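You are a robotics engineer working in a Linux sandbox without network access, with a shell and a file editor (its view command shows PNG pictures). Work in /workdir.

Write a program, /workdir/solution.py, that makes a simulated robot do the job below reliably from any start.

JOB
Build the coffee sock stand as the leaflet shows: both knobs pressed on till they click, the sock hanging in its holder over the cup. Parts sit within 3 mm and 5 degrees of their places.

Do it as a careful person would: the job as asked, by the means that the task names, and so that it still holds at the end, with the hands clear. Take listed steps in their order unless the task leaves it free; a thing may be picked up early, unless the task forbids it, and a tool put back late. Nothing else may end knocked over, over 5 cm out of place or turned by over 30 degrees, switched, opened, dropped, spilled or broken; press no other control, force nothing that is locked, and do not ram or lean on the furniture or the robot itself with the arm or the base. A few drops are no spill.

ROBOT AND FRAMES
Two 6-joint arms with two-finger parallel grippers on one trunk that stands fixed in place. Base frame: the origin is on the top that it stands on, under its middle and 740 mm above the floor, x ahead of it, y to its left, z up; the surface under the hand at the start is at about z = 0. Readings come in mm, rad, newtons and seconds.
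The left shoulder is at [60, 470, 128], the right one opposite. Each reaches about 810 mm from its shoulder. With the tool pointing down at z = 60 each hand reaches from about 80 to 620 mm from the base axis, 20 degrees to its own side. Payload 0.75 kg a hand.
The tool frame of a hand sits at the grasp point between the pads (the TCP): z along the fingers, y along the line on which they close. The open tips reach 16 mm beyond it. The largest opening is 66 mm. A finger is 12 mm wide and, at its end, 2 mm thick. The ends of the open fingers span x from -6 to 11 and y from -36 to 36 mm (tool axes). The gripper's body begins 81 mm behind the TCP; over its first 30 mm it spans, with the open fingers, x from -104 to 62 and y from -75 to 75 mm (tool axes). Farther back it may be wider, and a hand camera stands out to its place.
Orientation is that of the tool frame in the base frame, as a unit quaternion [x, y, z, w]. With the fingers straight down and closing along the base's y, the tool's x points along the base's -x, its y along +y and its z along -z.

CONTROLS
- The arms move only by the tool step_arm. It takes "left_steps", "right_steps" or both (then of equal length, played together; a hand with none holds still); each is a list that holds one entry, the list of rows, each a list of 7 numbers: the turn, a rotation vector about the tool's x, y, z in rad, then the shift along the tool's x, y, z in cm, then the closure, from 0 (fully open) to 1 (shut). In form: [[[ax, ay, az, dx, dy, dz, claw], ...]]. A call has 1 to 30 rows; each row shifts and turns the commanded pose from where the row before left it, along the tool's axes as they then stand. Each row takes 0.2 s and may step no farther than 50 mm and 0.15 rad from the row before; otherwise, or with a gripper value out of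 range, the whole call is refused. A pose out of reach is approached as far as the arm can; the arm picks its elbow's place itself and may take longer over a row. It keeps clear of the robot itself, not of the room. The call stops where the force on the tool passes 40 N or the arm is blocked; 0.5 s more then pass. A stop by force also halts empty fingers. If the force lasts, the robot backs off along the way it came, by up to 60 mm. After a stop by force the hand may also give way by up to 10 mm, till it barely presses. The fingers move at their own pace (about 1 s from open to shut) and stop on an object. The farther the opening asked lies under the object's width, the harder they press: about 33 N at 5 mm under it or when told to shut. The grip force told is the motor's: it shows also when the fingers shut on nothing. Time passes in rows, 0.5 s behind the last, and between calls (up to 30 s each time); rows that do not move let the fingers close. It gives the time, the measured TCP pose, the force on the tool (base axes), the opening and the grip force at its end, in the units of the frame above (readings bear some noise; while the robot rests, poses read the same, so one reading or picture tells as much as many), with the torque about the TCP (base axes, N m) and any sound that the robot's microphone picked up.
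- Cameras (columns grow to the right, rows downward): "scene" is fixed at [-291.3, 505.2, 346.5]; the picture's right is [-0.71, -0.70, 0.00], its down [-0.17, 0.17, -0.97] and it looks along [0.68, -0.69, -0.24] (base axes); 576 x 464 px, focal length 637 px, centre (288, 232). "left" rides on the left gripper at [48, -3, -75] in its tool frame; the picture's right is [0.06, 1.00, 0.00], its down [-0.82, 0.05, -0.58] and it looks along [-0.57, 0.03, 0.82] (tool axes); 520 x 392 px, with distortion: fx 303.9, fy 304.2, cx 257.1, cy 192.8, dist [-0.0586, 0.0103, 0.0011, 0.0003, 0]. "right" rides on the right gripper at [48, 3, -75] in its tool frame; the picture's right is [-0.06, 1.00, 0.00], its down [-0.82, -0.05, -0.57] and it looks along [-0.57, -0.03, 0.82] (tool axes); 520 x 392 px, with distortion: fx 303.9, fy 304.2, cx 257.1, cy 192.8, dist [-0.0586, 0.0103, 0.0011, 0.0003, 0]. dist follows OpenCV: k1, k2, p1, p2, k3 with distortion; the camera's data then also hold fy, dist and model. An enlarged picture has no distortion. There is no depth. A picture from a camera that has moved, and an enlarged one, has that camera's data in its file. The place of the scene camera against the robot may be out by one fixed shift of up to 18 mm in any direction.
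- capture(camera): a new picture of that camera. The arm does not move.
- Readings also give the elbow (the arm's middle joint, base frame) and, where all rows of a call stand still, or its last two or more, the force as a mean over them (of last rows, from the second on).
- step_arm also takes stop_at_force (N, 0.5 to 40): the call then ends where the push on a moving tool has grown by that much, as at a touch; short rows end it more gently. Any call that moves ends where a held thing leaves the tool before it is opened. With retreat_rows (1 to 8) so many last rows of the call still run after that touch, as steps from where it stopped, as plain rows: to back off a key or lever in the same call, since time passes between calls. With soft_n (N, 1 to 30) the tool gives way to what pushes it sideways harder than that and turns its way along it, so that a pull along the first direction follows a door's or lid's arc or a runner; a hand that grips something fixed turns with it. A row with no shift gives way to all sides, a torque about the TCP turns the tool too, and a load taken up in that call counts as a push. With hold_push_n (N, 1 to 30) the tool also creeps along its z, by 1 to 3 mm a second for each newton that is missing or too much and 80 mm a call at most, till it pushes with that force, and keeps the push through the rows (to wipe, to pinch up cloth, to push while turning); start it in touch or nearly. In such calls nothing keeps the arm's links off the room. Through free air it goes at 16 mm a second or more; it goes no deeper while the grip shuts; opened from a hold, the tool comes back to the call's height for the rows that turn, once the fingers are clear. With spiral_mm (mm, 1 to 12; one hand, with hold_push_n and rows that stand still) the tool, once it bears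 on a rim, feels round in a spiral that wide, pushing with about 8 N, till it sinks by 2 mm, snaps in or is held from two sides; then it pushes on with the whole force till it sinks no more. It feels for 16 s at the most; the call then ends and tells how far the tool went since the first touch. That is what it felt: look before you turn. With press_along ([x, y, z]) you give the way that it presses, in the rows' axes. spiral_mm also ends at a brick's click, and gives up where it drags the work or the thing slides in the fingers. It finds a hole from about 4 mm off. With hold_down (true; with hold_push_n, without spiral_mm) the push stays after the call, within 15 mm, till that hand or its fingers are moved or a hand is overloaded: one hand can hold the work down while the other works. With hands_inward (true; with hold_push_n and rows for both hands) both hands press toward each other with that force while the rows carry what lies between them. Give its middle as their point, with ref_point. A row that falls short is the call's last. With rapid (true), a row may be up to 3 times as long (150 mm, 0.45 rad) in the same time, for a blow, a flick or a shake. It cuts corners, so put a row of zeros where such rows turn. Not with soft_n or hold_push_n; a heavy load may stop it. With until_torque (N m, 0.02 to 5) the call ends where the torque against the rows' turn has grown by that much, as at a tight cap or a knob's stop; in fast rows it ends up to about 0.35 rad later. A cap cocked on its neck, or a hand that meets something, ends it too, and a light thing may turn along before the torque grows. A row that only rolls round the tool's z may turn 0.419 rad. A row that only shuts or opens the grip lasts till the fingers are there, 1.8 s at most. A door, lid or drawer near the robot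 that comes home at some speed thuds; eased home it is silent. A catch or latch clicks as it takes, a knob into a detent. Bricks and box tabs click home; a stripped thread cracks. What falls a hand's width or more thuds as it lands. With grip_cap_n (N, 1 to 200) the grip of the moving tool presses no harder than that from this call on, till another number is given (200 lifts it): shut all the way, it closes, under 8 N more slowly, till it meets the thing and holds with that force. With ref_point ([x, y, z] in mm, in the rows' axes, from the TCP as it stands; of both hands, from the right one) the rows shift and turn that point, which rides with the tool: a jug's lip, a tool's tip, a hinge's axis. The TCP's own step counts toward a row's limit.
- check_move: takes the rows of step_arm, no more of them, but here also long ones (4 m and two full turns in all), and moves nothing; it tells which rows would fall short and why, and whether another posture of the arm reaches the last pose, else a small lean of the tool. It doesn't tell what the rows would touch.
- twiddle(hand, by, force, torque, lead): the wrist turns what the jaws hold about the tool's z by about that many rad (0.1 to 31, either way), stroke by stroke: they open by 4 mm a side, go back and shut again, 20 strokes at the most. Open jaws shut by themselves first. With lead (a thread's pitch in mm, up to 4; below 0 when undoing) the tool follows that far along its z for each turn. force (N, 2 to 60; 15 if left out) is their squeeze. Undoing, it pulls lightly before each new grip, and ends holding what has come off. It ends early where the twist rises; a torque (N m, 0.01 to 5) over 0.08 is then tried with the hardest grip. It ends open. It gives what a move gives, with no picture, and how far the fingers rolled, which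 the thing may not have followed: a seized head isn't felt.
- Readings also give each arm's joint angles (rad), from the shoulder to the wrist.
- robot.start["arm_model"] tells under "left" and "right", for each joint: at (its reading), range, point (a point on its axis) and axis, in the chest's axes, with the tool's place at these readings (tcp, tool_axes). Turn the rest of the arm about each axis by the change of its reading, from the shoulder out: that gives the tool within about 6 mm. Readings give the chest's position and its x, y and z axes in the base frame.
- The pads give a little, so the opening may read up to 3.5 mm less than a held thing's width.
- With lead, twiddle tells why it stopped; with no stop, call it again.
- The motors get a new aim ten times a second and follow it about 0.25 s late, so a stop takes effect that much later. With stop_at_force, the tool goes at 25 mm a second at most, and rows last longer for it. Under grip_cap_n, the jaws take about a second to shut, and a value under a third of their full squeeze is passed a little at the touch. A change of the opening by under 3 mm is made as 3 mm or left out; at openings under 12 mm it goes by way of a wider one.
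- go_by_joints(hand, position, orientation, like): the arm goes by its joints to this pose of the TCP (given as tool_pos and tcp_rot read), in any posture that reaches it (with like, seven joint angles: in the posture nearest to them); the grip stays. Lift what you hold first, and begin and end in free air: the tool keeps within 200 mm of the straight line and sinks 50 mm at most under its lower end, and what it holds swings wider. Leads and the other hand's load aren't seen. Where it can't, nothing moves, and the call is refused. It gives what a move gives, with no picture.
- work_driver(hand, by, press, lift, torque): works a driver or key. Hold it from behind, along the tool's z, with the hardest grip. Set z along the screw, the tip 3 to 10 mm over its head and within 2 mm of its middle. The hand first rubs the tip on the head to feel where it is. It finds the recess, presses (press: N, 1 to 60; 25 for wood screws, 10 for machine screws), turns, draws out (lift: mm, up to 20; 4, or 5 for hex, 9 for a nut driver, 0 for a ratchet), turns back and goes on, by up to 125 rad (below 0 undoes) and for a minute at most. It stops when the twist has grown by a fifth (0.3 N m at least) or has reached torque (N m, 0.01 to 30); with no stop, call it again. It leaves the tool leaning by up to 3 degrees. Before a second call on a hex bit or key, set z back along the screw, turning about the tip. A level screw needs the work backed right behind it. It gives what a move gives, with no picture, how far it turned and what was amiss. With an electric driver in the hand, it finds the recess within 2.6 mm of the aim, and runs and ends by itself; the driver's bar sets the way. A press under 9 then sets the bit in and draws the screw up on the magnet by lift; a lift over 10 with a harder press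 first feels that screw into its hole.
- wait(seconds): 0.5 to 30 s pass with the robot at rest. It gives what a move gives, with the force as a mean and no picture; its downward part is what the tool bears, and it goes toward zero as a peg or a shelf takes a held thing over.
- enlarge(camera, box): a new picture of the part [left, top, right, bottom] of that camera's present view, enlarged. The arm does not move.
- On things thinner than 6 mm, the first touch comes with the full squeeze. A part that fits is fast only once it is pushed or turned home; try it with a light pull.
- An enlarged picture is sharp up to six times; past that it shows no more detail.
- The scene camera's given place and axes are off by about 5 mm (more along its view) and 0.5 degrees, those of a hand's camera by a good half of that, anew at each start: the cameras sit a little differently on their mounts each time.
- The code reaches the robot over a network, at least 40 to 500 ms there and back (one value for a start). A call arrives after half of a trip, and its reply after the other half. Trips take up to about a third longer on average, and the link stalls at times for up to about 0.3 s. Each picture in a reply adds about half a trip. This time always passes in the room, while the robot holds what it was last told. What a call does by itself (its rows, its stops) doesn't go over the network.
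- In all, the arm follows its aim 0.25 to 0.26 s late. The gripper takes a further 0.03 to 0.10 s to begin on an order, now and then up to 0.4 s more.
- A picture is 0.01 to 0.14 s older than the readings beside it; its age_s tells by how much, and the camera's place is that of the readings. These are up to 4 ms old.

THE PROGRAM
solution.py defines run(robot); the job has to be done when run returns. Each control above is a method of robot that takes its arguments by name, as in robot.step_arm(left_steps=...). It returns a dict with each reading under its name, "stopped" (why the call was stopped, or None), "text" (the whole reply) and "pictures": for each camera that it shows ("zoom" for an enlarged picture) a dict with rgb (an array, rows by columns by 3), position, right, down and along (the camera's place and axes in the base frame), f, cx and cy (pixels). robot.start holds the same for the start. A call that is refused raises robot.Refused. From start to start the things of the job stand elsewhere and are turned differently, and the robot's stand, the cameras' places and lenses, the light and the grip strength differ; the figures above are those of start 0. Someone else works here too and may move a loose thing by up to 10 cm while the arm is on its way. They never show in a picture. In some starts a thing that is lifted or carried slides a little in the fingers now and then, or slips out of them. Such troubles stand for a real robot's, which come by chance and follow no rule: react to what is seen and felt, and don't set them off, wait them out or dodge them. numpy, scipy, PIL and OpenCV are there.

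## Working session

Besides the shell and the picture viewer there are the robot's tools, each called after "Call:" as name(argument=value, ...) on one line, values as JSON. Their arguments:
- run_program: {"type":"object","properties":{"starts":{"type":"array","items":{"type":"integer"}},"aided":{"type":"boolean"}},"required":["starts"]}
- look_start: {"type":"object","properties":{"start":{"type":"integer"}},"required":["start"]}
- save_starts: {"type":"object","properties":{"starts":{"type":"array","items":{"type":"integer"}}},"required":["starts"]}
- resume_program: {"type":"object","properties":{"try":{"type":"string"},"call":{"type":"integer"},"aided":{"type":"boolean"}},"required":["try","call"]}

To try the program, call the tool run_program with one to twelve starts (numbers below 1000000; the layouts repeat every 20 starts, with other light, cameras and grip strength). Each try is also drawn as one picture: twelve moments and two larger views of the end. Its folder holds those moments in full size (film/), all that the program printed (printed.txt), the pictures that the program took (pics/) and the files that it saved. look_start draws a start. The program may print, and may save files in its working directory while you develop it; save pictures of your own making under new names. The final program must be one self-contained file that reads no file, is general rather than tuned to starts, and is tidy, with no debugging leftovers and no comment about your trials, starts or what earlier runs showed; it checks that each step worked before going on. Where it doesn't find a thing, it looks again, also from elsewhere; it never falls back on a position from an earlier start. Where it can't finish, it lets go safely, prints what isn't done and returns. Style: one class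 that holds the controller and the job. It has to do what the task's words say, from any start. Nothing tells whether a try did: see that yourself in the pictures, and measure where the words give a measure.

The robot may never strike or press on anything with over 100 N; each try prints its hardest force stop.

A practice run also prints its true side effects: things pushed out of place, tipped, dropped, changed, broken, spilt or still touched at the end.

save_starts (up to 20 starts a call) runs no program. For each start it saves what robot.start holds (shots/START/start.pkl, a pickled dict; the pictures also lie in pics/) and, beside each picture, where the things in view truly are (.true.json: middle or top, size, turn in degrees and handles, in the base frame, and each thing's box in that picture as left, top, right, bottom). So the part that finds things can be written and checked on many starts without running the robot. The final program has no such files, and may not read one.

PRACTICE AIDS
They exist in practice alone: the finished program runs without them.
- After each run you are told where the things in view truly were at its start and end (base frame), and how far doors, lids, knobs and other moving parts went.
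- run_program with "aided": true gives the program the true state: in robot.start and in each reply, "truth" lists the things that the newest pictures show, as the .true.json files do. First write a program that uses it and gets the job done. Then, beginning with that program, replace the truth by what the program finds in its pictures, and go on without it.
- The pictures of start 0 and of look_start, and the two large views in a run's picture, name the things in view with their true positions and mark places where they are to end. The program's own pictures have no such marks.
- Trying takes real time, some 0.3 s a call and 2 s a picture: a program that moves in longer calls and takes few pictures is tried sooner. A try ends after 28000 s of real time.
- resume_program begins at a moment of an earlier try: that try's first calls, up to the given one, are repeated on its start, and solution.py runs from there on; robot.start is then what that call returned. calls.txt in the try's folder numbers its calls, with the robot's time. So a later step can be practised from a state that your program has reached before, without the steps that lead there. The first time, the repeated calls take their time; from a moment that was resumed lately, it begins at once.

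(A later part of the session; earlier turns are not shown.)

```bash
cd /workdir/work; wc -l src/* harness.py x_*.py fake.py; cat src/40_arm.py src/50_core.py
```

```text
    92 src/10_geom.py
   174 src/20_shapes.py
   127 src/25_parts.py
   274 src/30_vision.py
   140 src/40_arm.py
   362 src/50_core.py
   117 src/60_find.py
   162 src/70_hands.py
   164 src/80_job.py
    87 harness.py
     5 x_all.py
    42 x_base.py
    18 x_cal.py
    23 x_fric.py
    29 x_grip.py
    39 x_post.py
    19 x_res.py
    10 x_sur.py
    11 x_sur0.py
     1 x_tmp.py
    90 fake.py
  1986 total
# ---------------------------------------------------------------------------
# The arms. Angles: waist, shoulder, elbow, forearm roll, wrist pitch, hand roll
# ---------------------------------------------------------------------------

HANDS = ("left", "right")
JOINTS = [0, 1, 3, 4, 5, 6]     # the entries of the robot's joint lists that are in use


def make_arm(start, hand):
    model = start["arm_model"][hand]
    chest = pose(start["chest position"], np.transpose(start["chest axes"]))
    points = carry(chest, np.array(model["point"])[JOINTS])
    tool = chest @ pose(model["tcp"], np.transpose(model["tool_axes"]))
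    arm = Bag(shoulder=points[1], upper=np.linalg.norm(points[2] - points[1]),
              fore=np.linalg.norm(points[4] - points[2]), hand=np.linalg.norm(tool[:3, 3] - points[4]))
    angles = arm_angles(arm, tool)
    sense = np.sign(np.sum(chain(arm, angles).axes * np.array(model["axis"])[JOINTS], 1))
    ends = angles + sense * (np.array(model["range"]).T - model["at"])[:, JOINTS]
    arm.low, arm.high = ends.min(0) + 0.1, ends.max(0) - 0.1
    arm.low[[2, 4]] = 0.2, 0.3      # neither the elbow nor the wrist is to straighten
    arm.name, arm.sense, arm.zero = hand, sense, angles - sense * np.array(model["at"])[JOINTS]
    return arm


def chain(arm, angles):
    """The tool's pose, and a point and the axis of each joint."""
    frame, place, points, axes = np.eye(3), arm.shoulder, [], []
    for angle, axis, length in zip(angles, (2, 1, 1, 0, 1, 0), (0, arm.upper, arm.fore, 0, arm.hand, 0)):
        points.append(place)
        axes.append(frame[:, axis])
        frame = frame @ turn(np.eye(3)[axis] * angle)
        place = place + length * frame[:, 0]
    return Bag(tool=pose(place, frame[:, ::-1] * [-1, 1, 1]), points=np.array(points), axes=np.array(axes))


def arm_angles(arm, tool):
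    """The angles that give this tool pose, elbow up; beyond reach the elbow is straight."""
    wrist = tool[:3, 3] - arm.hand * tool[:3, 2] - arm.shoulder
    waist = np.arctan2(wrist[1], wrist[0])
    bend = np.arccos(np.clip((wrist @ wrist - arm.upper ** 2 - arm.fore ** 2) / (2 * arm.upper * arm.fore), -1, 1))
    lift = (np.arctan2(wrist[2], np.hypot(wrist[0], wrist[1]))
            + np.arctan2(arm.fore * np.sin(bend), arm.upper + arm.fore * np.cos(bend)))
    rest = (turn(UP * waist) @ turn([0, bend - lift, 0])).T @ (tool[:3, 2::-1] * [1, 1, -1])
    return np.array([waist, -lift, bend, np.arctan2(rest[1, 0], -rest[2, 0]),
                     np.arccos(np.clip(rest[0, 0], -1, 1)), np.arctan2(rest[0, 1], rest[0, 2])])


def joint_room(arm, angles):
    """How far the joint that is nearest to its limit is from it; below 0 when out of reach."""
    return min(np.min(angles - arm.low), np.min(arm.high - angles))


def strain(arm, tool):
    """How awkward a tool pose is: joints near their limits, a stretched elbow, a twisted forearm."""
    angles = arm_angles(arm, tool)
    room = np.minimum(angles - arm.low, arm.high - angles)
    if room.min() < 0.03:
        return np.inf
    return (3 * np.sum(np.maximum(1 - room / 0.3, 0) ** 2) + 4 * max(0.0, 1.2 - angles[2]) ** 2
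            + 0.7 * angles[3] ** 2 + 0.05 * angles[5] ** 2)


def rows_through(poses, closure):
    """The rows of step_arm that lead from the first pose through the others."""
    steps = [inverse(a) @ b for a, b in zip(poses, poses[1:])]
    return [[*map(float, turn_vector(s)), *map(float, s[:3, 3] / 10), float(closure)] for s in steps]


def twists(axes, points, pivot):
    """Turn and shift at the pivot for a unit turn about each axis through its point."""
    return np.vstack([axes.T, np.cross(axes, pivot - points).T])


def frame_twists(frame, pivot):
    axes = frame[:3, :3]
    return np.hstack([twists(axes.T, frame[:3, 3], pivot), np.vstack([np.zeros((3, 3)), axes])])


def nudged(frame, change):
    return frame @ pose(change[3:], turn(change[:3]))


LINK_RADII = np.repeat([50.0, 42.0, 38.0], [6, 12, 3])


def link_middles(joints):
    shoulder, elbow, wrist = joints.points[[1, 2, 4]]
    return np.vstack([np.linspace(shoulder, elbow, 6), np.linspace(elbow, wrist, 12),
                      np.linspace(wrist, wrist + 50 * joints.tool[:3, 2], 3)])


def links(joints):
    shoulder, elbow, wrist = joints.points[[1, 2, 4]]
    return [rod(shoulder, elbow, 45, GREY), rod(elbow, wrist + 25 * unit(wrist - elbow), 35, GREY),
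            rod(wrist - 25 * joints.tool[:3, 2], wrist + 55 * joints.tool[:3, 2], 32, GREY)]


def shares(length, eased):
    """The shares of a way after each of its rows."""
    even = np.linspace(0, 1, 1 + max(1, int(np.ceil(length))))[1:]
    return (1 - np.cos(np.pi * even)) / 2 if eased else even


def line(start, goal, pace):
    shift, spin = goal[:3, 3] - start[:3, 3], turn_vector(goal @ inverse(start))
    length = max(np.linalg.norm(shift), 300 * np.linalg.norm(spin)) / pace
    return [pose(start[:3, 3] + s * shift, turn(s * spin) @ start[:3, :3]) for s in shares(length, True)]


def sweep(arm, stops, pace, eased=False):
    """Joint angles along straight lines between the stops, about pace mm apart at the tool."""
    path = []
    for a, b in zip(stops, stops[1:]):
        tools = [chain(arm, angles).tool for angles in np.linspace(a, b, 6)]
        steps = [inverse(p) @ q for p, q in zip(tools, tools[1:])]
        longest = max(max(np.linalg.norm(s[:3, 3]), 310 * np.linalg.norm(turn_vector(s))) for s in steps)
        path += [a + s * (b - a) for s in shares(5 * longest / pace, eased)]
    return path


def ways(arm, start, end):
    """Ways between two postures, the short ones first: straight, raised, drawn in, and at random."""
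    yield [start, end]
    detours = []
    for rise in (30, 60, 100, 160):
        for back in (0, 50, 120):
            stops = []
            for angles in (start, (start + end) / 2, end):
                tool = chain(arm, angles).tool
                shift = rise * UP - back * direction(np.degrees(angles[0]))
                stops.append(arm_angles(arm, shifted(tool, shift)))
            detours += [[stops[1]], [stops[0]], [stops[2]], [stops[0], stops[2]]]
    random = np.random.default_rng(0)
    detours += [[start + random.random() * (end - start) + random.normal(0, [0.25, 0.3, 0.3, 0.2, 0.3, 0.4])]
                for _ in range(60)]
    for stops in detours:
        if min(joint_room(arm, angles) for angles in stops) > 0:
            yield [start, *stops, end]


# ---------------------------------------------------------------------------
# The controller and the job
# ---------------------------------------------------------------------------

FRICTION = np.array([2.0, 9.0, 5.0, 3.0, 3.0, 4.0]) / 1000     # half of each joint's dead band, rad
STIFFNESS = np.array([43.0, 265.0, 227.0, 10.4, 37.0, 10.4]) * 1000     # N mm per rad
JERK = np.array([0.9, 3.0, 1.5, 1.5, 1.5, 2.0]) / 1000         # how far off a joint stops, rad
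SHOULDER = np.eye(6)[1]
STAND_OFF = 60.0        # from where a hand goes straight for a thing, mm
WORK_AHEAD, WORK_TURN = 235.0, 19.0     # where the base is easiest to build on: mm, degrees
OFFSET = np.radians([0.8, 0.8, 0.8, 3.0, 1.5, 3.0])            # how far off a joint may read
WOBBLE = np.radians([0.08, 0.12, 0.12, 0.35, 0.25, 0.35])      # and how much that changes as it moves


class StandBuilder:
    """One Kalman filter holds the errors of both arms' joints and cameras and the poses of all
    things; every look at a thing improves them all. Moves are planned on that model.
    A step that goes wrong raises RuntimeError."""

    def __init__(self, robot):
        self.robot = robot
        self.cover = np.zeros((0, 0))
        self.things, self.heard = [], ""
        self.ground, self.fixtures = UNSEEN, [(MAST, np.eye(4))]
        self.left, self.right = self.arms = [make_arm(robot.start, hand) for hand in HANDS]
        self.note(robot.start)
        for arm in self.arms:
            picture = robot.start["pictures"][arm.name]
            read = pose(robot.start[f"{arm.name}_tool_pos"],
                        Rotation.from_quat(robot.start[f"{arm.name}_tcp_rot"]).as_matrix())
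            arm.mount, arm.lens = inverse(read) @ camera_pose(picture), picture
            arm.aim, arm.side, arm.closure = arm.read.copy(), np.zeros(6), 0.0
            arm.offset, arm.wobble, arm.load = np.zeros(6), np.zeros(6), None
            arm.offset_at, arm.wobble_at = self.claim(OFFSET), self.claim(WOBBLE)
            arm.shoulder_at, arm.mount_at = self.claim([3.0] * 3), self.claim([0.005] * 3 + [2.5] * 3)
            inward = -np.sign(arm.shoulder[1]) * 45
            arm.rest = pose(arm.shoulder + 230 * direction(inward) + 200 * UP, tool_axes(inward, 80))
        self.base, self.cup, self.holder, self.sock = map(self.add, ("base", "cup", "holder", "sock"))
        self.posts, self.knobs = ([self.add(name), self.add(name)] for name in ("post", "knob"))
        self.boards = [self.add("post board", tuple(self.posts)), self.add("sock board", (self.holder, self.sock))]

    # ----- what is known -----

    def claim(self, spreads):
        """Adds unknowns to the filter and gives their place in it."""
        size = len(self.cover)
        self.cover = block_diag(self.cover, np.diag(np.square(spreads)))
        return slice(size, len(self.cover))

    def add(self, name, carries=()):
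        thing = Bag(name=name, **vars(KINDS[name]), skin=skin(KINDS[name].shape), at=self.claim([0.0] * 6),
                    pose=np.eye(4), found=False, arm=None, seat=None, carries=carries)
        thing.obstacle = [] if carries else thing.shape
        self.things.append(thing)
        return thing

    def suppose(self, thing, frame, arm=None, slack=20.0, height=1.0, lean=0.3, spin=15.0):
        """Forgets what was seen of a thing and takes it to be about there, in that hand or at rest."""
        thing.arm, thing.pose = arm, inverse(self.tool(arm)) @ frame if arm else frame
        self.cover[thing.at, :] = self.cover[:, thing.at] = 0
        self.loosen(thing, slack, height, lean, spin)

    def loosen(self, thing, slack, height, lean, spin):
        """Allows for a thing having moved by about so much: mm across and up, degrees of lean and spin."""
        frame = self.where(thing)
        back = np.linalg.inv(frame_twists(frame, self.tool(thing.arm)[:3, 3] if thing.arm else frame[:3, 3]))
        own = back * [*np.radians([lean, lean, spin]), slack, slack, height]
        self.cover[thing.at, thing.at] += own @ own.T

    def angles(self, arm):
        return arm.read + arm.offset + arm.wobble

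    def tool(self, arm):
        return chain(arm, self.angles(arm)).tool

    def where(self, thing):
        return self.tool(thing.arm) @ thing.pose if thing.arm else thing.pose

    def outline(self, thing):
        return carry(self.where(thing), thing.skin)

    def other(self, arm):
        return self.right if arm is self.left else self.left

    def nearer(self, place):
        return min(self.arms, key=lambda arm: np.linalg.norm(place - arm.shoulder))

    def slopes(self, arm, thing):
        """How each unknown turns and shifts the thing as this hand's camera sees it."""
        frame = self.where(thing)
        pivot, slopes = frame[:3, 3], np.zeros((6, len(self.cover)))
        if thing.at:
            slopes[:, thing.at] = frame_twists(frame, pivot)
        slopes[:, arm.mount_at] = -frame_twists(self.tool(arm) @ arm.mount, pivot)
        for mover, sign in ((arm, -1), (thing.arm, 1)):
            if mover:
                joints = chain(mover, self.angles(mover))
                for at in (mover.offset_at, mover.wobble_at):
                    slopes[:, at] += sign * twists(joints.axes, joints.points, pivot)
                slopes[3:, mover.shoulder_at] += sign * np.eye(3)
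        return slopes

    def learn(self, arm, thing, fit):
        """Takes a fit into the filter, unless it lies too far from what was expected."""
        frame, slopes = self.where(thing), self.slopes(arm, thing)
        middle = np.vstack([edges.points for edges in fit.found]).mean(0)
        sight = middle - (self.tool(arm) @ arm.mount)[:3, 3]
        lever = frame_twists(pose(middle), frame[:3, 3])
        bias = block_diag(np.eye(3) * 0.004 ** 2, np.eye(3) * 0.15 ** 2 + np.outer(sight, sight) * 0.007 ** 2)
        miss = np.concatenate([turn_vector(fit.pose @ inverse(frame)), fit.pose[:3, 3] - frame[:3, 3]])
        spread = slopes @ self.cover @ slopes.T + fit.cover + lever @ bias @ lever.T
        fit.surprise, fit.off = miss @ np.linalg.solve(spread, miss), miss
        if fit.surprise > 35:
            return False
        gain = np.linalg.solve(spread, slopes @ self.cover).T
        self.cover = self.cover - gain @ spread @ gain.T
        change = gain @ miss
        for each in self.arms:
            each.offset = each.offset + change[each.offset_at]
            each.wobble = each.wobble + change[each.wobble_at]
            each.shoulder = each.shoulder + change[each.shoulder_at]
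            each.mount = nudged(each.mount, change[each.mount_at])
        for each in self.things:
            each.pose = nudged(each.pose, change[each.at])
        return True

    def shake(self, arm, amount):
        """Lets the changing part of an arm's errors fade from memory."""
        kept, at = np.exp(-amount), arm.wobble_at
        arm.wobble = arm.wobble * kept
        self.cover[at, :] *= kept
        self.cover[:, at] *= kept
        self.cover[at, at] += np.diag((1 - kept ** 2) * WOBBLE ** 2)

    def floors(self):
        return [(self.ground, np.eye(4)), *((board.shape, board.pose) for board in self.boards if board.found)]

    def bodies(self, but=()):
        """Shape and pose of all that stands on the floors, except these things and arms."""
        skipped = {id(each) for each in but}
        bodies = self.fixtures + [(each.obstacle, self.where(each)) for each in self.things
                                  if each.found and id(each) not in skipped]
        for arm in self.arms:
            if id(arm) not in skipped:
                joints = chain(arm, self.angles(arm))
                bodies += [(PALM + fingers(arm.width), joints.tool), (links(joints), np.eye(4))]
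        return bodies

    # ----- looking -----

    def picture(self, arm, points=None):
        """A picture from the hand's camera, enlarged on these points where that gains anything."""
        if points is not None:
            whole = camera_view(arm.lens, self.tool(arm) @ arm.mount)
            pixels = np.clip(project(whole, points), 0, whole.size)
            sharpest = whole.focal[0] / np.linalg.norm(points.mean(0) - whole.eye) / 3.5
            size = whole.size * max(1 / 6, sharpest, *((np.ptp(pixels, axis=0) + 10) / whole.size))
            if size[0] < 0.8 * whole.size[0]:
                corner = np.clip((pixels.min(0) + pixels.max(0) - size) / 2, 0.5, whole.size - size - 0.5)
                box = [float(v) for v in (*corner, *(corner + size))]
                return self.robot.enlarge(camera=arm.name, box=box)["pictures"]["zoom"]
        return self.robot.capture(camera=arm.name)["pictures"][arm.name]

    def doubt(self, arm, thing):
        """How far the thing may lean, be turned and be shifted from where this camera expects it."""
        slopes = self.slopes(arm, thing)
        spread = 3 * np.sqrt(np.diag(slopes @ self.cover @ slopes.T))
        return Bag(lean=np.degrees(spread[:2].max()) + 1, spin=np.degrees(spread[2]) + 1, slack=spread[3:].max() + 1)

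    def measure(self, arm, thing, pictures, needed=0.45, new=False):
        """Fits a thing in pictures that this hand has just taken; true if it is there."""
        views = [make_view(picture, self.tool(arm) @ arm.mount) for picture in pictures]
        others = self.bodies([thing] if thing.at else self.arms)
        doubt, guess = self.doubt(arm, thing), self.where(thing)
        fit = fit_shape(views, thing.shape, guess, others, min(doubt.slack, 6), doubt.lean, doubt.spin)
        if doubt.slack > 4 and fit.support < 0.8:
            guess = slide_shape(views[0], thing.shape, guess, others, min(doubt.slack, 15 if new else 60))[1]
            guess = fit_shape(views, thing.shape, guess, others, 6, doubt.lean, doubt.spin).pose
            second = fit_shape(views, thing.shape, guess, others, min(doubt.slack, 6), doubt.lean, doubt.spin)
            fit = max(fit, second, key=lambda each: each.support * each.count)
        fit.views, self.fit = views, fit
        if new and hasattr(thing, "handle") and fit.telling < 12:
            return False
        return fit.support > needed and fit.count > 20 and self.learn(arm, thing, fit)

    def follow(self, arm, thing, pictures):
        """Measures a thing; if it is not where it was, allows for its having moved a little."""
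        if self.measure(arm, thing, pictures):
            return True
        known = self.cover.copy()
        self.loosen(thing, *((4, 4, 6, 6) if thing.arm else (6, 1, 1, 6)))
        if self.measure(arm, thing, pictures, 0.6):
            return True
        self.cover = known
        return False

    def shows(self, arm, thing):
        """Whether enough of a thing should be in this hand's view to measure it."""
        view = camera_view(arm.lens, self.tool(arm) @ arm.mount)
        return len(visible_edges(view, thing.shape, self.where(thing), self.bodies([thing]), 2.0).points) > 30

    def watch(self, arm, things, points):
        """Measures those things that show in one picture, enlarged on the points; true if all do."""
        shown = [thing for thing in things if self.shows(arm, thing)]
        pictures = [self.picture(arm, points)] if shown else []
        return sum(self.follow(arm, thing, pictures) for thing in shown) == len(things)

    def look(self, arm, thing):
        return self.watch(arm, [thing], around(self.outline(thing), self.doubt(arm, thing).slack + 5))

    def measure_fingers(self, arm, picture):
        """The fingers in a picture tell how the camera sits on the hand."""
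        own = Bag(name="fingers", shape=fingers(arm.width), pose=np.eye(4), arm=arm, at=None)
        return self.measure(arm, own, [picture])

    # ----- moving -----

    def note(self, reply):
        for arm in self.arms:
            arm.read = arm.zero + arm.sense * np.array(reply[f"{arm.name}_joint angles"])[JOINTS]
            arm.width = max(reply[f"{arm.name}_gripper_width"], 0.0)
            arm.force = np.array(reply[f"{arm.name}_contact_force"], float)
        self.reply, self.heard = reply, self.heard + str(reply.get("heard", ""))

    def send(self, arm, aims, **options):
        """Runs the arm through these aims for its joints."""
        for first in range(0, len(aims), 30):
            part, before = aims[first:first + 30], arm.read
            rows = rows_through([chain(arm, aim).tool for aim in (arm.aim, *part)], arm.closure)
            self.note(self.robot.step_arm(**{f"{arm.name}_steps": [rows]}, **options))
            self.shake(arm, 0.02 + 2 * np.linalg.norm(arm.read - before))
            arm.aim = part[-1]
            if self.reply["stopped"]:
                arm.aim, arm.side = arm.read.copy(), np.zeros(6)
                raise RuntimeError(f"the {arm.name} arm was stopped: {self.reply['stopped']}")

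    def steer(self, arm, path):
        """Follows a path of true joint angles, each joint's aim leading by its friction."""
        aims, aim, last = [], arm.aim, self.angles(arm)
        for angles in path:
            side = np.clip(arm.side + (angles - last) / 0.0015, -1, 1)
            aim = aim + angles - last + FRICTION * (side - arm.side)
            aims.append(aim)
            last, arm.side = angles, side
        self.send(arm, aims + aims[-1:])

    def glide(self, arm, goal, pace=15.0):
        """Moves the tool on a straight line, by about pace mm a row."""
        path = [arm_angles(arm, frame) for frame in line(self.tool(arm), goal, pace)]
        if min(joint_room(arm, angles) for angles in path) < -0.09:
            raise RuntimeError(f"the {arm.name} hand does not reach there")
        self.steer(arm, path)

    def settle(self, arm, goal, within, points=((0, 0, 0),), hover=0.0):
        """Brings these points of the tool to their places at the goal, by as few joints as will do,
        for each one sticks and slips. With hover, the tool stays about so far above, lined up for
        its shoulder alone to lower it. True if that is met within so many mm."""
        for _ in range(10):
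            now, lever = self.angles(arm), self.lever(arm)
            joints = chain(arm, now + SHOULDER * hover / lever)
            spots, share = carry(joints.tool, points), len(points) ** -0.5
            miss = np.concatenate([share * (carry(goal, points) - spots).ravel(),
                                   20 * turn_vector(goal @ inverse(joints.tool)), [0]])
            slopes = np.vstack([*(share * twists(joints.axes, joints.points, spot)[3:] for spot in spots),
                                20 * joints.axes.T, SHOULDER * lever * (0.15 if hover else 0)])
            moves = []
            for used in (list(each) for count in range(7) for each in combinations(range(6), count)):
                move = np.zeros(6)
                move[used] = np.linalg.lstsq(slopes[:, used], miss, rcond=None)[0]
                left, move[1] = miss - slopes @ move, 0 if hover else move[1]
                if not move.any() and np.linalg.norm(left[:-4]) < within and left @ left < 4 * within ** 2:
                    return True
                jerk = JERK * (move != 0) + 0.2 * FRICTION * (move * arm.side < 0)
                moves.append((left @ left + np.sum((slopes * jerk) ** 2), move))
            move = min(moves, key=lambda each: each[0])[1]
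            if not move.any():
                return True
            self.steer(arm, sweep(arm, [now, now + move], 6.0))
        return False

    def lever(self, arm):
        return np.linalg.norm((self.tool(arm)[:3, 3] - arm.shoulder)[:2])

    def sink(self, arm, depth, spare):
        """Lowers the tool by its shoulder alone, the aim running ahead by spare mm at most."""
        bottom, before = self.tool(arm)[2, 3] - depth, self.tool(arm)[2, 3]
        while depth > 1 and spare > 0:
            now, step = self.angles(arm), min(depth + 0.5, 6.0)
            self.steer(arm, [now + SHOULDER * share * step / self.lever(arm) for share in (0.33, 0.67, 1)])
            if arm.aim[1] - arm.read[1] > 2 * FRICTION[1] or self.tool(arm)[2, 3] < before - 2:
                spare -= step - (depth - (self.tool(arm)[2, 3] - bottom))
            depth = self.tool(arm)[2, 3] - bottom

    def relax(self, arm):
        """Takes back whatever push the arm has built up."""
        lead = np.clip(arm.aim - arm.read, -FRICTION, FRICTION)
        arm.side = lead / FRICTION
        self.send(arm, list(np.linspace(arm.aim, arm.read + lead, 4)[1:]))

    def set_width(self, arm, width):
        closure = float(np.clip(1 - width / OPEN_WIDTH, 0, 1))
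        if closure != arm.closure:
            arm.closure = closure
            self.send(arm, [arm.aim] * 7)

    def gaps(self, arm, path, width=None, load=None, but=()):
        """The least gaps of the arm, with a load (thing, pose in the hand), to the floors and to all else."""
        points = skin(PALM + fingers(arm.width if width is None else width))
        margins = np.clip(0.1 * (5 - points[:, 2]), 0, 8)
        if load:
            points = np.vstack([points, carry(load[1], load[0].skin)])
            margins, but = np.concatenate([margins, np.zeros(len(load[0].skin))]), [*but, load[0]]
        swept = []
        for angles in path:
            joints = chain(arm, angles)
            swept += [carry(joints.tool, points), link_middles(joints)]
        swept, margins = np.vstack(swept), np.tile(np.concatenate([margins, LINK_RADII]), len(path))
        return [min(np.min(distances(shape, frame, swept) - margins) for shape, frame in bodies)
                for bodies in (self.floors(), self.bodies([arm, *but]))]

    def travel(self, arm, goal):
        """Takes the tool to a pose by a way that keeps clear of everything."""
        load = (arm.load, arm.load.pose) if arm.load else None
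        start, end = self.angles(arm), arm_angles(arm, goal)
        needed = min(21.0, *self.gaps(arm, [start, end], load=load)) - 1
        for share in (1.0, 0.5):
            for stops in ways(arm, start, end):
                if min(self.gaps(arm, sweep(arm, stops, 20.0), load=load)) >= min(needed, share * needed):
                    return self.steer(arm, sweep(arm, stops, 25.0, eased=True))
        raise RuntimeError(f"the {arm.name} arm finds no free way")

    def park(self, arm):
        if np.linalg.norm((self.tool(arm) - arm.rest)[:3, 3]) > 30:
            self.travel(arm, arm.rest)

    def take_view(self, arm, points, but=(), distance=230.0, dip=50.0, aside=0.0, keep_off=20.0):
        """Brings the hand's camera to where it sees these points about so, past its own fingers."""
        spot, points = (points.min(0) + points.max(0)) / 2, points[::1 + len(points) // 80]
        ahead = heading(spot - arm.shoulder) + aside
        others, best = self.bodies([arm, *but]), (np.inf, None, None)
        choices = [(abs(aside) / 60 + abs(steeper) / 20 + 2 * np.log(farther) + abs(raised - 10) / 60 + 0.2 * (width == 0),
                    aside, steeper, farther, raised, width)
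                   for aside in range(-120, 121, 15) for steeper in (0, -10, 10, -20, 20) for farther in (1, 1.2, 1.5)
                   for raised in (3, 10, 17) for width in (OPEN_WIDTH, 0)]
        for cost, aside, steeper, farther, raised, width in sorted(choices):
            if cost >= best[0]:
                break
            axes = tool_axes(ahead + aside, dip + steeper + 35 - raised)
            eye = spot - distance * farther * direction(ahead + aside, dip + steeper)
            tool = pose(eye - axes @ arm.mount[:3, 3], axes)
            angles, view = arm_angles(arm, tool), camera_view(arm.lens, tool @ arm.mount)
            if joint_room(arm, angles) < 0.05:
                continue
            depth = cast([*others, (fingers(width), tool)], eye, unit(points - eye))[0]
            cost += 6 * np.mean((depth < np.linalg.norm(points - eye, axis=1) - 3) | ~inside(view, project(view, points), 10))
            if cost < best[0] and min(self.gaps(arm, [angles], width)) > keep_off:
                best = cost, tool, width
        if best[1] is None:
            raise RuntimeError(f"the {arm.name} hand finds no place to look from")
        self.set_width(arm, best[2])
        self.travel(arm, best[1])
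```

```bash
cd /workdir/work; cat src/70_hands.py src/80_job.py
```

```text
    # ----- taking and setting down -----

    def plan(self, thing, start, goals, rise):
        """The easiest arm, grasp and goal for taking a thing from the start to one of the goals."""
        known = {}

        def once(rate, arm, tool, lift):
            key = (rate, arm.name, lift, (tool.round(2) + 0.0).tobytes())
            if key not in known:
                known[key] = rate(arm, tool, lift)
            return known[key]

        def stops(tool, lift):
            return [tool, shifted(tool, lift * UP), tool @ pose((0, 0, -STAND_OFF))]

        def effort(arm, tool, lift):
            return strain(arm, tool) + 0.2 * sum(strain(arm, stop) for stop in stops(tool, lift)[1:])

        def risk(arm, tool, lift):
            path = [arm_angles(arm, stop) for stop in (*stops(tool, lift), tool @ pose((0, 0, -STAND_OFF / 2)))]
            floor, rest = self.gaps(arm, path, thing.opening, but=[thing, self.other(arm)])
            return np.inf if min(floor, rest) < 0.3 else 6 * max(0.0, 1 - rest / 15) ** 2

        choices = []
        for arm in self.arms:
            for hold in thing.grasps:
                take = (arm, start @ hold.pose, thing.lift)
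                if once(effort, *take) < np.inf:
                    for goal in goals:
                        put = (arm, goal @ hold.pose, rise)
                        choices.append((hold.cost + 0.6 * once(effort, *take) + once(effort, *put), take, put, hold, goal))
        best = Bag(cost=np.inf)
        for cost, take, put, hold, goal in sorted(choices, key=lambda each: each[0]):
            if cost >= best.cost:
                break
            cost += once(risk, *take)
            if cost < best.cost and cost + once(risk, *put) < best.cost:
                best = Bag(cost=cost + once(risk, *put), arm=take[0], hold=hold.pose, goal=goal)
        return best

    def stop_over(self, thing, goals, rise):
        """The best plan for setting a thing down turned, so that the next grasp takes it to a goal."""
        best, middle = Bag(total=np.inf), self.outline(thing).mean(0)
        for shift in ((0, 0, 0), *(30 * direction(a) for a in range(0, 360, 90))):
            for spin in range(0, 360, 30):
                via = shifted(turned(thing.pose, np.radians(spin) * UP, middle), shift)
                if self.room(thing, via) > 12 and self.level(thing, via, 5) == self.level(thing, thing.pose):
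                    onward = self.plan(thing, via, goals, rise).cost
                    if onward < best.total:
                        first = self.plan(thing, thing.pose, [via], thing.lift)
                        first.total = first.cost + onward
                        best = min(best, first, key=lambda each: each.total)
            if best.total < 4:
                break
        return best

    def take(self, arm, thing, hold):
        """Grips a thing and lifts it free."""
        self.park(self.other(arm))
        self.set_width(arm, thing.opening)
        expected = self.outline(thing)
        self.travel(arm, thing.pose @ hold @ pose((0, 0, -STAND_OFF)))
        if not self.look(arm, thing) or np.abs(self.outline(thing) - expected).max() > 20:
            raise RuntimeError(f"the {thing.name} is no longer where it was")
        self.glide(arm, thing.pose @ hold @ pose((0, 0, -thing.near - 3)))
        if not self.look(arm, thing):
            self.draw_back(arm, thing)
            raise RuntimeError(f"the {thing.name} is no longer where it was")
        self.settle(arm, thing.pose @ hold @ pose((0, 0, -thing.near)), 2.0)
        self.glide(arm, thing.pose @ hold @ pose((0, 0, -2)), 5)
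        self.settle(arm, thing.pose @ hold, 1.5)
        self.set_width(arm, 0)
        self.relax(arm)
        if abs(arm.width - thing.width) > 4:
            self.draw_back(arm, thing)
            raise RuntimeError(f"the fingers missed the {thing.name}")
        held = inverse(self.tool(arm)) @ thing.pose
        held[1, 3] -= carry(held, hold[:3, 3])[1]
        thing.home, thing.seat, arm.load = thing.pose, None, thing
        self.suppose(thing, self.tool(arm) @ held, arm, slack=1.5, height=1.5, lean=2, spin=3)
        top = shifted(self.tool(arm), thing.lift * UP)
        self.glide(arm, top, 8)
        if self.tool(arm)[2, 3] < top[2, 3] - 5:
            self.glide(arm, top, 8)
        self.check_hold(arm)

    def holds(self, arm):
        """Whether the load is still in the fingers; measures how it sits there."""
        thing, known = arm.load, self.cover.copy()
        if abs(arm.width - thing.width) > 7:
            return False
        self.loosen(thing, 0.3, 0.3, 0.3, 0.3)
        if self.look(arm, thing):
            return True
        self.loosen(thing, 6, 6, 12, 12)
        if self.look(arm, thing):
            return True
        self.cover = known
        return arm.width > 4

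    def check_hold(self, arm):
        if not self.holds(arm):
            raise RuntimeError(f"the {arm.load.name} has slipped out of the fingers")

    def draw_back(self, arm, thing):
        self.set_width(arm, thing.opening)
        self.glide(arm, self.tool(arm) @ pose((0, 0, -STAND_OFF)), 10)

    def let_go(self, arm, frame):
        """Opens the fingers on a load that now rests there, and draws the hand back."""
        thing = arm.load
        self.relax(arm)
        arm.load = None
        self.suppose(thing, frame, slack=1.5, height=1.0, lean=0.7, spin=3)
        self.draw_back(arm, thing)

    def lower(self, arm, frame):
        """Lowers the load till it rests about there, and lets it go."""
        thing = arm.load
        self.sink(arm, self.where(thing)[2, 3] - frame[2, 3] + 4, 5)
        now = self.where(thing)
        spin = turn_vector(now @ inverse(frame)) * UP
        self.let_go(arm, shifted(turned(frame, spin, frame[:3, 3]), (now - frame)[:3, 3] * [1, 1, 0]))
        self.loosen(thing, 3, 0, 0, 3)

    def set_down(self, arm, frame):
        thing = arm.load
        self.travel(arm, shifted(frame, thing.lift * UP) @ inverse(thing.pose))
        self.check_hold(arm)
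        self.glide(arm, shifted(frame, 6 * UP) @ inverse(thing.pose), 8)
        self.lower(arm, frame)

    def press(self, arm):
        """Pushes straight down, harder and harder, till there is a click."""
        joints, start = chain(arm, self.angles(arm)), arm.aim
        per_newton = -twists(joints.axes, joints.points, joints.tool[:3, 3])[5] / STIFFNESS
        for force in range(4, 37, 3):
            if self.clicked():
                break
            try:
                self.send(arm, list(np.linspace(arm.aim, start + force * per_newton, 4)[1:]))
            except RuntimeError:
                break
            drift = (self.tool(arm) - joints.tool)[:3, 3] * [1, 1, 0]
            start = start + 0.7 * (arm_angles(arm, shifted(self.tool(arm), -drift)) - self.angles(arm))
        self.relax(arm)

    def clicked(self):
        return "snap" in self.heard or "click" in self.heard

    def recover(self):
        """Brings both hands clear after a mishap; a load that is still in its hand stays there."""
        for arm in self.arms:
            self.relax(arm)
            if arm.load and not self.holds(arm):
                thing, arm.load = arm.load, None
                self.suppose(thing, self.where(thing))
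                thing.found = False
                self.draw_back(arm, thing)
            if not arm.load:
                self.park(arm)

    # ----- the job -----

    def place(self, seat):
        """Where a part is to rest: its place on the base, shifted as the parts that guide it are."""
        base = upright(self.base.pose) @ pose(yaw=0 if abs(wrap(yaw_of(self.base.pose) - WORK_TURN)) < 90 else 180)
        goal, guides = base @ seat.pose, [each for each in seat.on if each.name == seat.on[0].name and each.seat]
        for guide in guides:
            level = UP * (seat.pose[2, 3] - guide.seat.pose[2, 3])
            goal = shifted(goal, (carry(guide.pose, level) - carry(base @ guide.seat.pose, level)) / len(guides))
        return goal

    def misfit(self, thing, seat):
        """How far a thing is beside and over its place (mm), and how far it leans and is turned (degrees)."""
        off = inverse(self.place(seat)) @ self.where(thing)
        spin = 0.0 if thing.spins == AROUND else abs(wrap(yaw_of(off), 360 / len(thing.spins)))
        return Bag(beside=np.hypot(off[0, 3], off[1, 3]), over=np.max((carry(off, seat.keys) - seat.keys)[:, 2]),
                   lean=tilt_of(off), spin=spin)

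    def seat_load(self, arm, seat, spin):
        """Lines the load up over its place, with the other hand looking on, and lowers it in."""
        thing, eye = arm.load, self.other(arm)

        def goal(height):
            place = self.place(seat) @ pose(yaw=spin)
            return shifted(place, height * UP) @ inverse(thing.pose)

        def zone():
            points = np.vstack([carry(goal(height) @ thing.pose, thing.skin) for height in (0, thing.entry + 12)]
                               + [self.outline(under) for under in seat.on])
            keys = carry(self.place(seat), seat.keys)
            return points[np.linalg.norm(points[:, None] - keys, axis=2).min(1) < seat.zone]

        self.heard = ""
        self.travel(arm, goal(seat.rise))
        self.check_hold(arm)
        self.take_view(eye, zone(), [thing, *seat.on], seat.distance, seat.dip, keep_off=35)
        zoom = around(zone(), 10)
        for attempt in range(6):
            if not any([self.watch(hand, seat.on, zoom) for hand in (eye, arm)]):
                self.base.doubted = True
                raise RuntimeError(f"the place for the {thing.name} is not seen")
            self.glide(arm, goal(thing.entry + 12), 8)
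            self.watch(arm, [*seat.on, thing], zoom)
            self.watch(eye, [*seat.on, thing], zoom)
            for _ in range(4):
                met = self.settle(arm, goal(thing.entry), seat.within, carry(thing.pose, seat.keys), hover=7)
                before = carry(self.where(thing), seat.keys)
                self.watch(eye, [thing], zoom)
                if met and np.abs(carry(self.where(thing), seat.keys) - before)[:, :2].max() < seat.within:
                    break
            self.sink(arm, self.misfit(thing, seat).over - thing.entry + 6, 9)
            self.loosen(thing, 0.3, 1.0, 0.3, 0.3)
            self.watch(eye, [thing], zoom)
            if self.clicked() or self.misfit(thing, seat).over < max(thing.entry - 3, 2.5):
                break
            self.relax(arm)
            self.glide(arm, goal(thing.entry + 25), 8)
            self.check_hold(arm)
        else:
            raise RuntimeError(f"the {thing.name} does not go into its place")
        if thing.name == "knob":
            self.press(arm)
        elif self.misfit(thing, seat).over > 3:
            self.glide(arm, goal(1), 4)
            self.sink(arm, self.misfit(thing, seat).over + 1.5, 5)
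        self.watch(eye, [thing], zoom)
        self.let_go(arm, self.place(seat) @ pose(yaw=spin))
        self.loosen(thing, 0.5, 2, 1, 1)
        self.watch(eye, [*seat.on, thing], zoom)

    def sits(self, thing, seat):
        misfit = self.misfit(thing, seat)
        return misfit.beside < 2.5 and misfit.over < 2.5 and misfit.lean < 4 and misfit.spin < 4

    def install(self, thing, seat):
        """One try at bringing a part to its place, from wherever it is."""
        if not thing.arm:
            self.locate(thing)
            goals = [self.place(seat) @ pose(yaw=spin) for spin in thing.spins]
            plan = self.plan(thing, thing.pose, goals, seat.rise)
            first = self.stop_over(thing, goals, seat.rise) if plan.cost > 7 else Bag(total=np.inf)
            if first.total + 2 < plan.cost:
                self.take(first.arm, thing, first.hold)
                return self.set_down(first.arm, first.goal)
            if plan.cost == np.inf:
                raise RuntimeError(f"no way to take the {thing.name} to its place")
            self.take(plan.arm, thing, plan.hold)
        arm = thing.arm
        spin = min(thing.spins, key=lambda spin: strain(arm, self.place(seat) @ pose(yaw=spin) @ inverse(thing.pose)))
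        if not thing.arm is None and 'plan' in vars():
            spin = yaw_of(inverse(self.place(seat)) @ plan.goal)
        self.seat_load(arm, seat, spin)
        thing.seat = seat if self.clicked() or self.sits(thing, seat) else None
        for each in (self.other(arm), arm):
            self.park(each)

    def board_gap(self, frame):
        """How far the base would be from the boards if it stood there."""
        points = carry(frame, self.base.skin) * [1, 1, 0] + UP * BOARD_TOP / 2
        return min(distances(board.shape, board.pose, points).min() for board in self.boards)

    def set_base(self):
        """One try at sliding the base between the boards, to where both hands reach all round it."""
        base = self.base
        if base.arm:
            self.lower(base.arm, pose(self.where(base)[:3, 3] * [1, 1, 0], yaw=yaw_of(self.where(base))))
        self.locate(base)
        start = pose(base.pose[:3, 3] * [1, 1, 0], yaw=yaw_of(base.pose))
        yaw = yaw_of(start) + wrap(WORK_TURN - yaw_of(start), 180)
        goal = max((pose((WORK_AHEAD, y, 0), yaw=yaw) for y in range(-160, 161, 5)), key=self.board_gap)
        if np.abs(carry(start, base.skin) - carry(goal, base.skin)).max() < 18:
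            base.seat = Bag(pose=np.eye(4))
            return
        vias = [start[:3, 3], *(goal[:3, 3] + (x, y, 0) for x in (0, -40, 40, 80, 120) for y in range(-30, 31, 10))]
        routes = [[start, pose(via, start[:3, :3]), pose(via, goal[:3, :3]), goal] for via in vias]

        def cost(route):
            frames = [frame for a, b in zip(route, route[1:]) for frame in line(a, b, 20.0)]
            return sum(0.5 + max(0.0, 12 - self.board_gap(frame)) ** 2 / 20 for frame in frames)

        route = min(routes, key=cost)
        plan = self.plan(base, base.pose, [goal], base.lift)
        if plan.cost == np.inf:
            raise RuntimeError("no way to move the base")
        self.take(plan.arm, base, plan.hold)
        for last, stop in zip(route, route[1:]):
            if not np.allclose(last, stop):
                self.glide(plan.arm, shifted(stop, base.lift * UP) @ plan.hold, 12)
                self.loosen(base, 2, 2, 2, 6)
                self.check_hold(plan.arm)
        self.lower(plan.arm, goal)

    def seats(self):
        """The leaflet's steps after the base: each part with its place on the base and what it rests on."""
        def seat(place, on, rise, zone, keys=((0, 0, 0),), yaw=0.0, within=0.5, distance=220.0, dip=35.0):
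            return Bag(pose=pose(place, yaw=yaw), on=on, rise=rise, keys=np.array(keys, float),
                       zone=zone, within=within, distance=distance, dip=dip)

        top, ends = BASE_TOP + POST_SHOULDER, (SPAN, -SPAN)
        return [*((post, seat((x, 0, BASE_TOP), [self.base], 43, 70, [(0, 0, -TENON)]))
                  for post, x in zip(self.posts, ends)),
                (self.cup, seat((0, 0, BASE_TOP), [self.base], 31, 85, yaw=HANDLE_TURN, within=1.2)),
                (self.holder, seat((0, 0, top), self.posts, 50, 52, [(x, 0, 0) for x in ends], distance=250, dip=25)),
                *((knob, seat((x, 0, top + HOLDER_THICK), [post, self.holder], 38, 52, distance=190, dip=20))
                  for knob, post, x in zip(self.knobs, self.posts, ends)),
                (self.sock, seat((0, 0, top + HOLDER_THICK), [self.holder], 122, 105, yaw=HANDLE_TURN, distance=250))]

    def persist(self, thing, step, *details):
        """Repeats a step, recovering from each mishap, till the thing is in its place."""
        for _ in range(6):
            try:
                step(*details)
            except (RuntimeError, self.robot.Refused) as trouble:
                print(f"{trouble}; trying again")
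                self.recover()
            if thing.seat:
                return
        raise RuntimeError(f"the {thing.name} could not be put in its place")

    def build(self):
        self.survey()
        self.persist(self.base, self.set_base)
        for thing, seat in self.seats():
            self.persist(thing, self.install, thing, seat)
```

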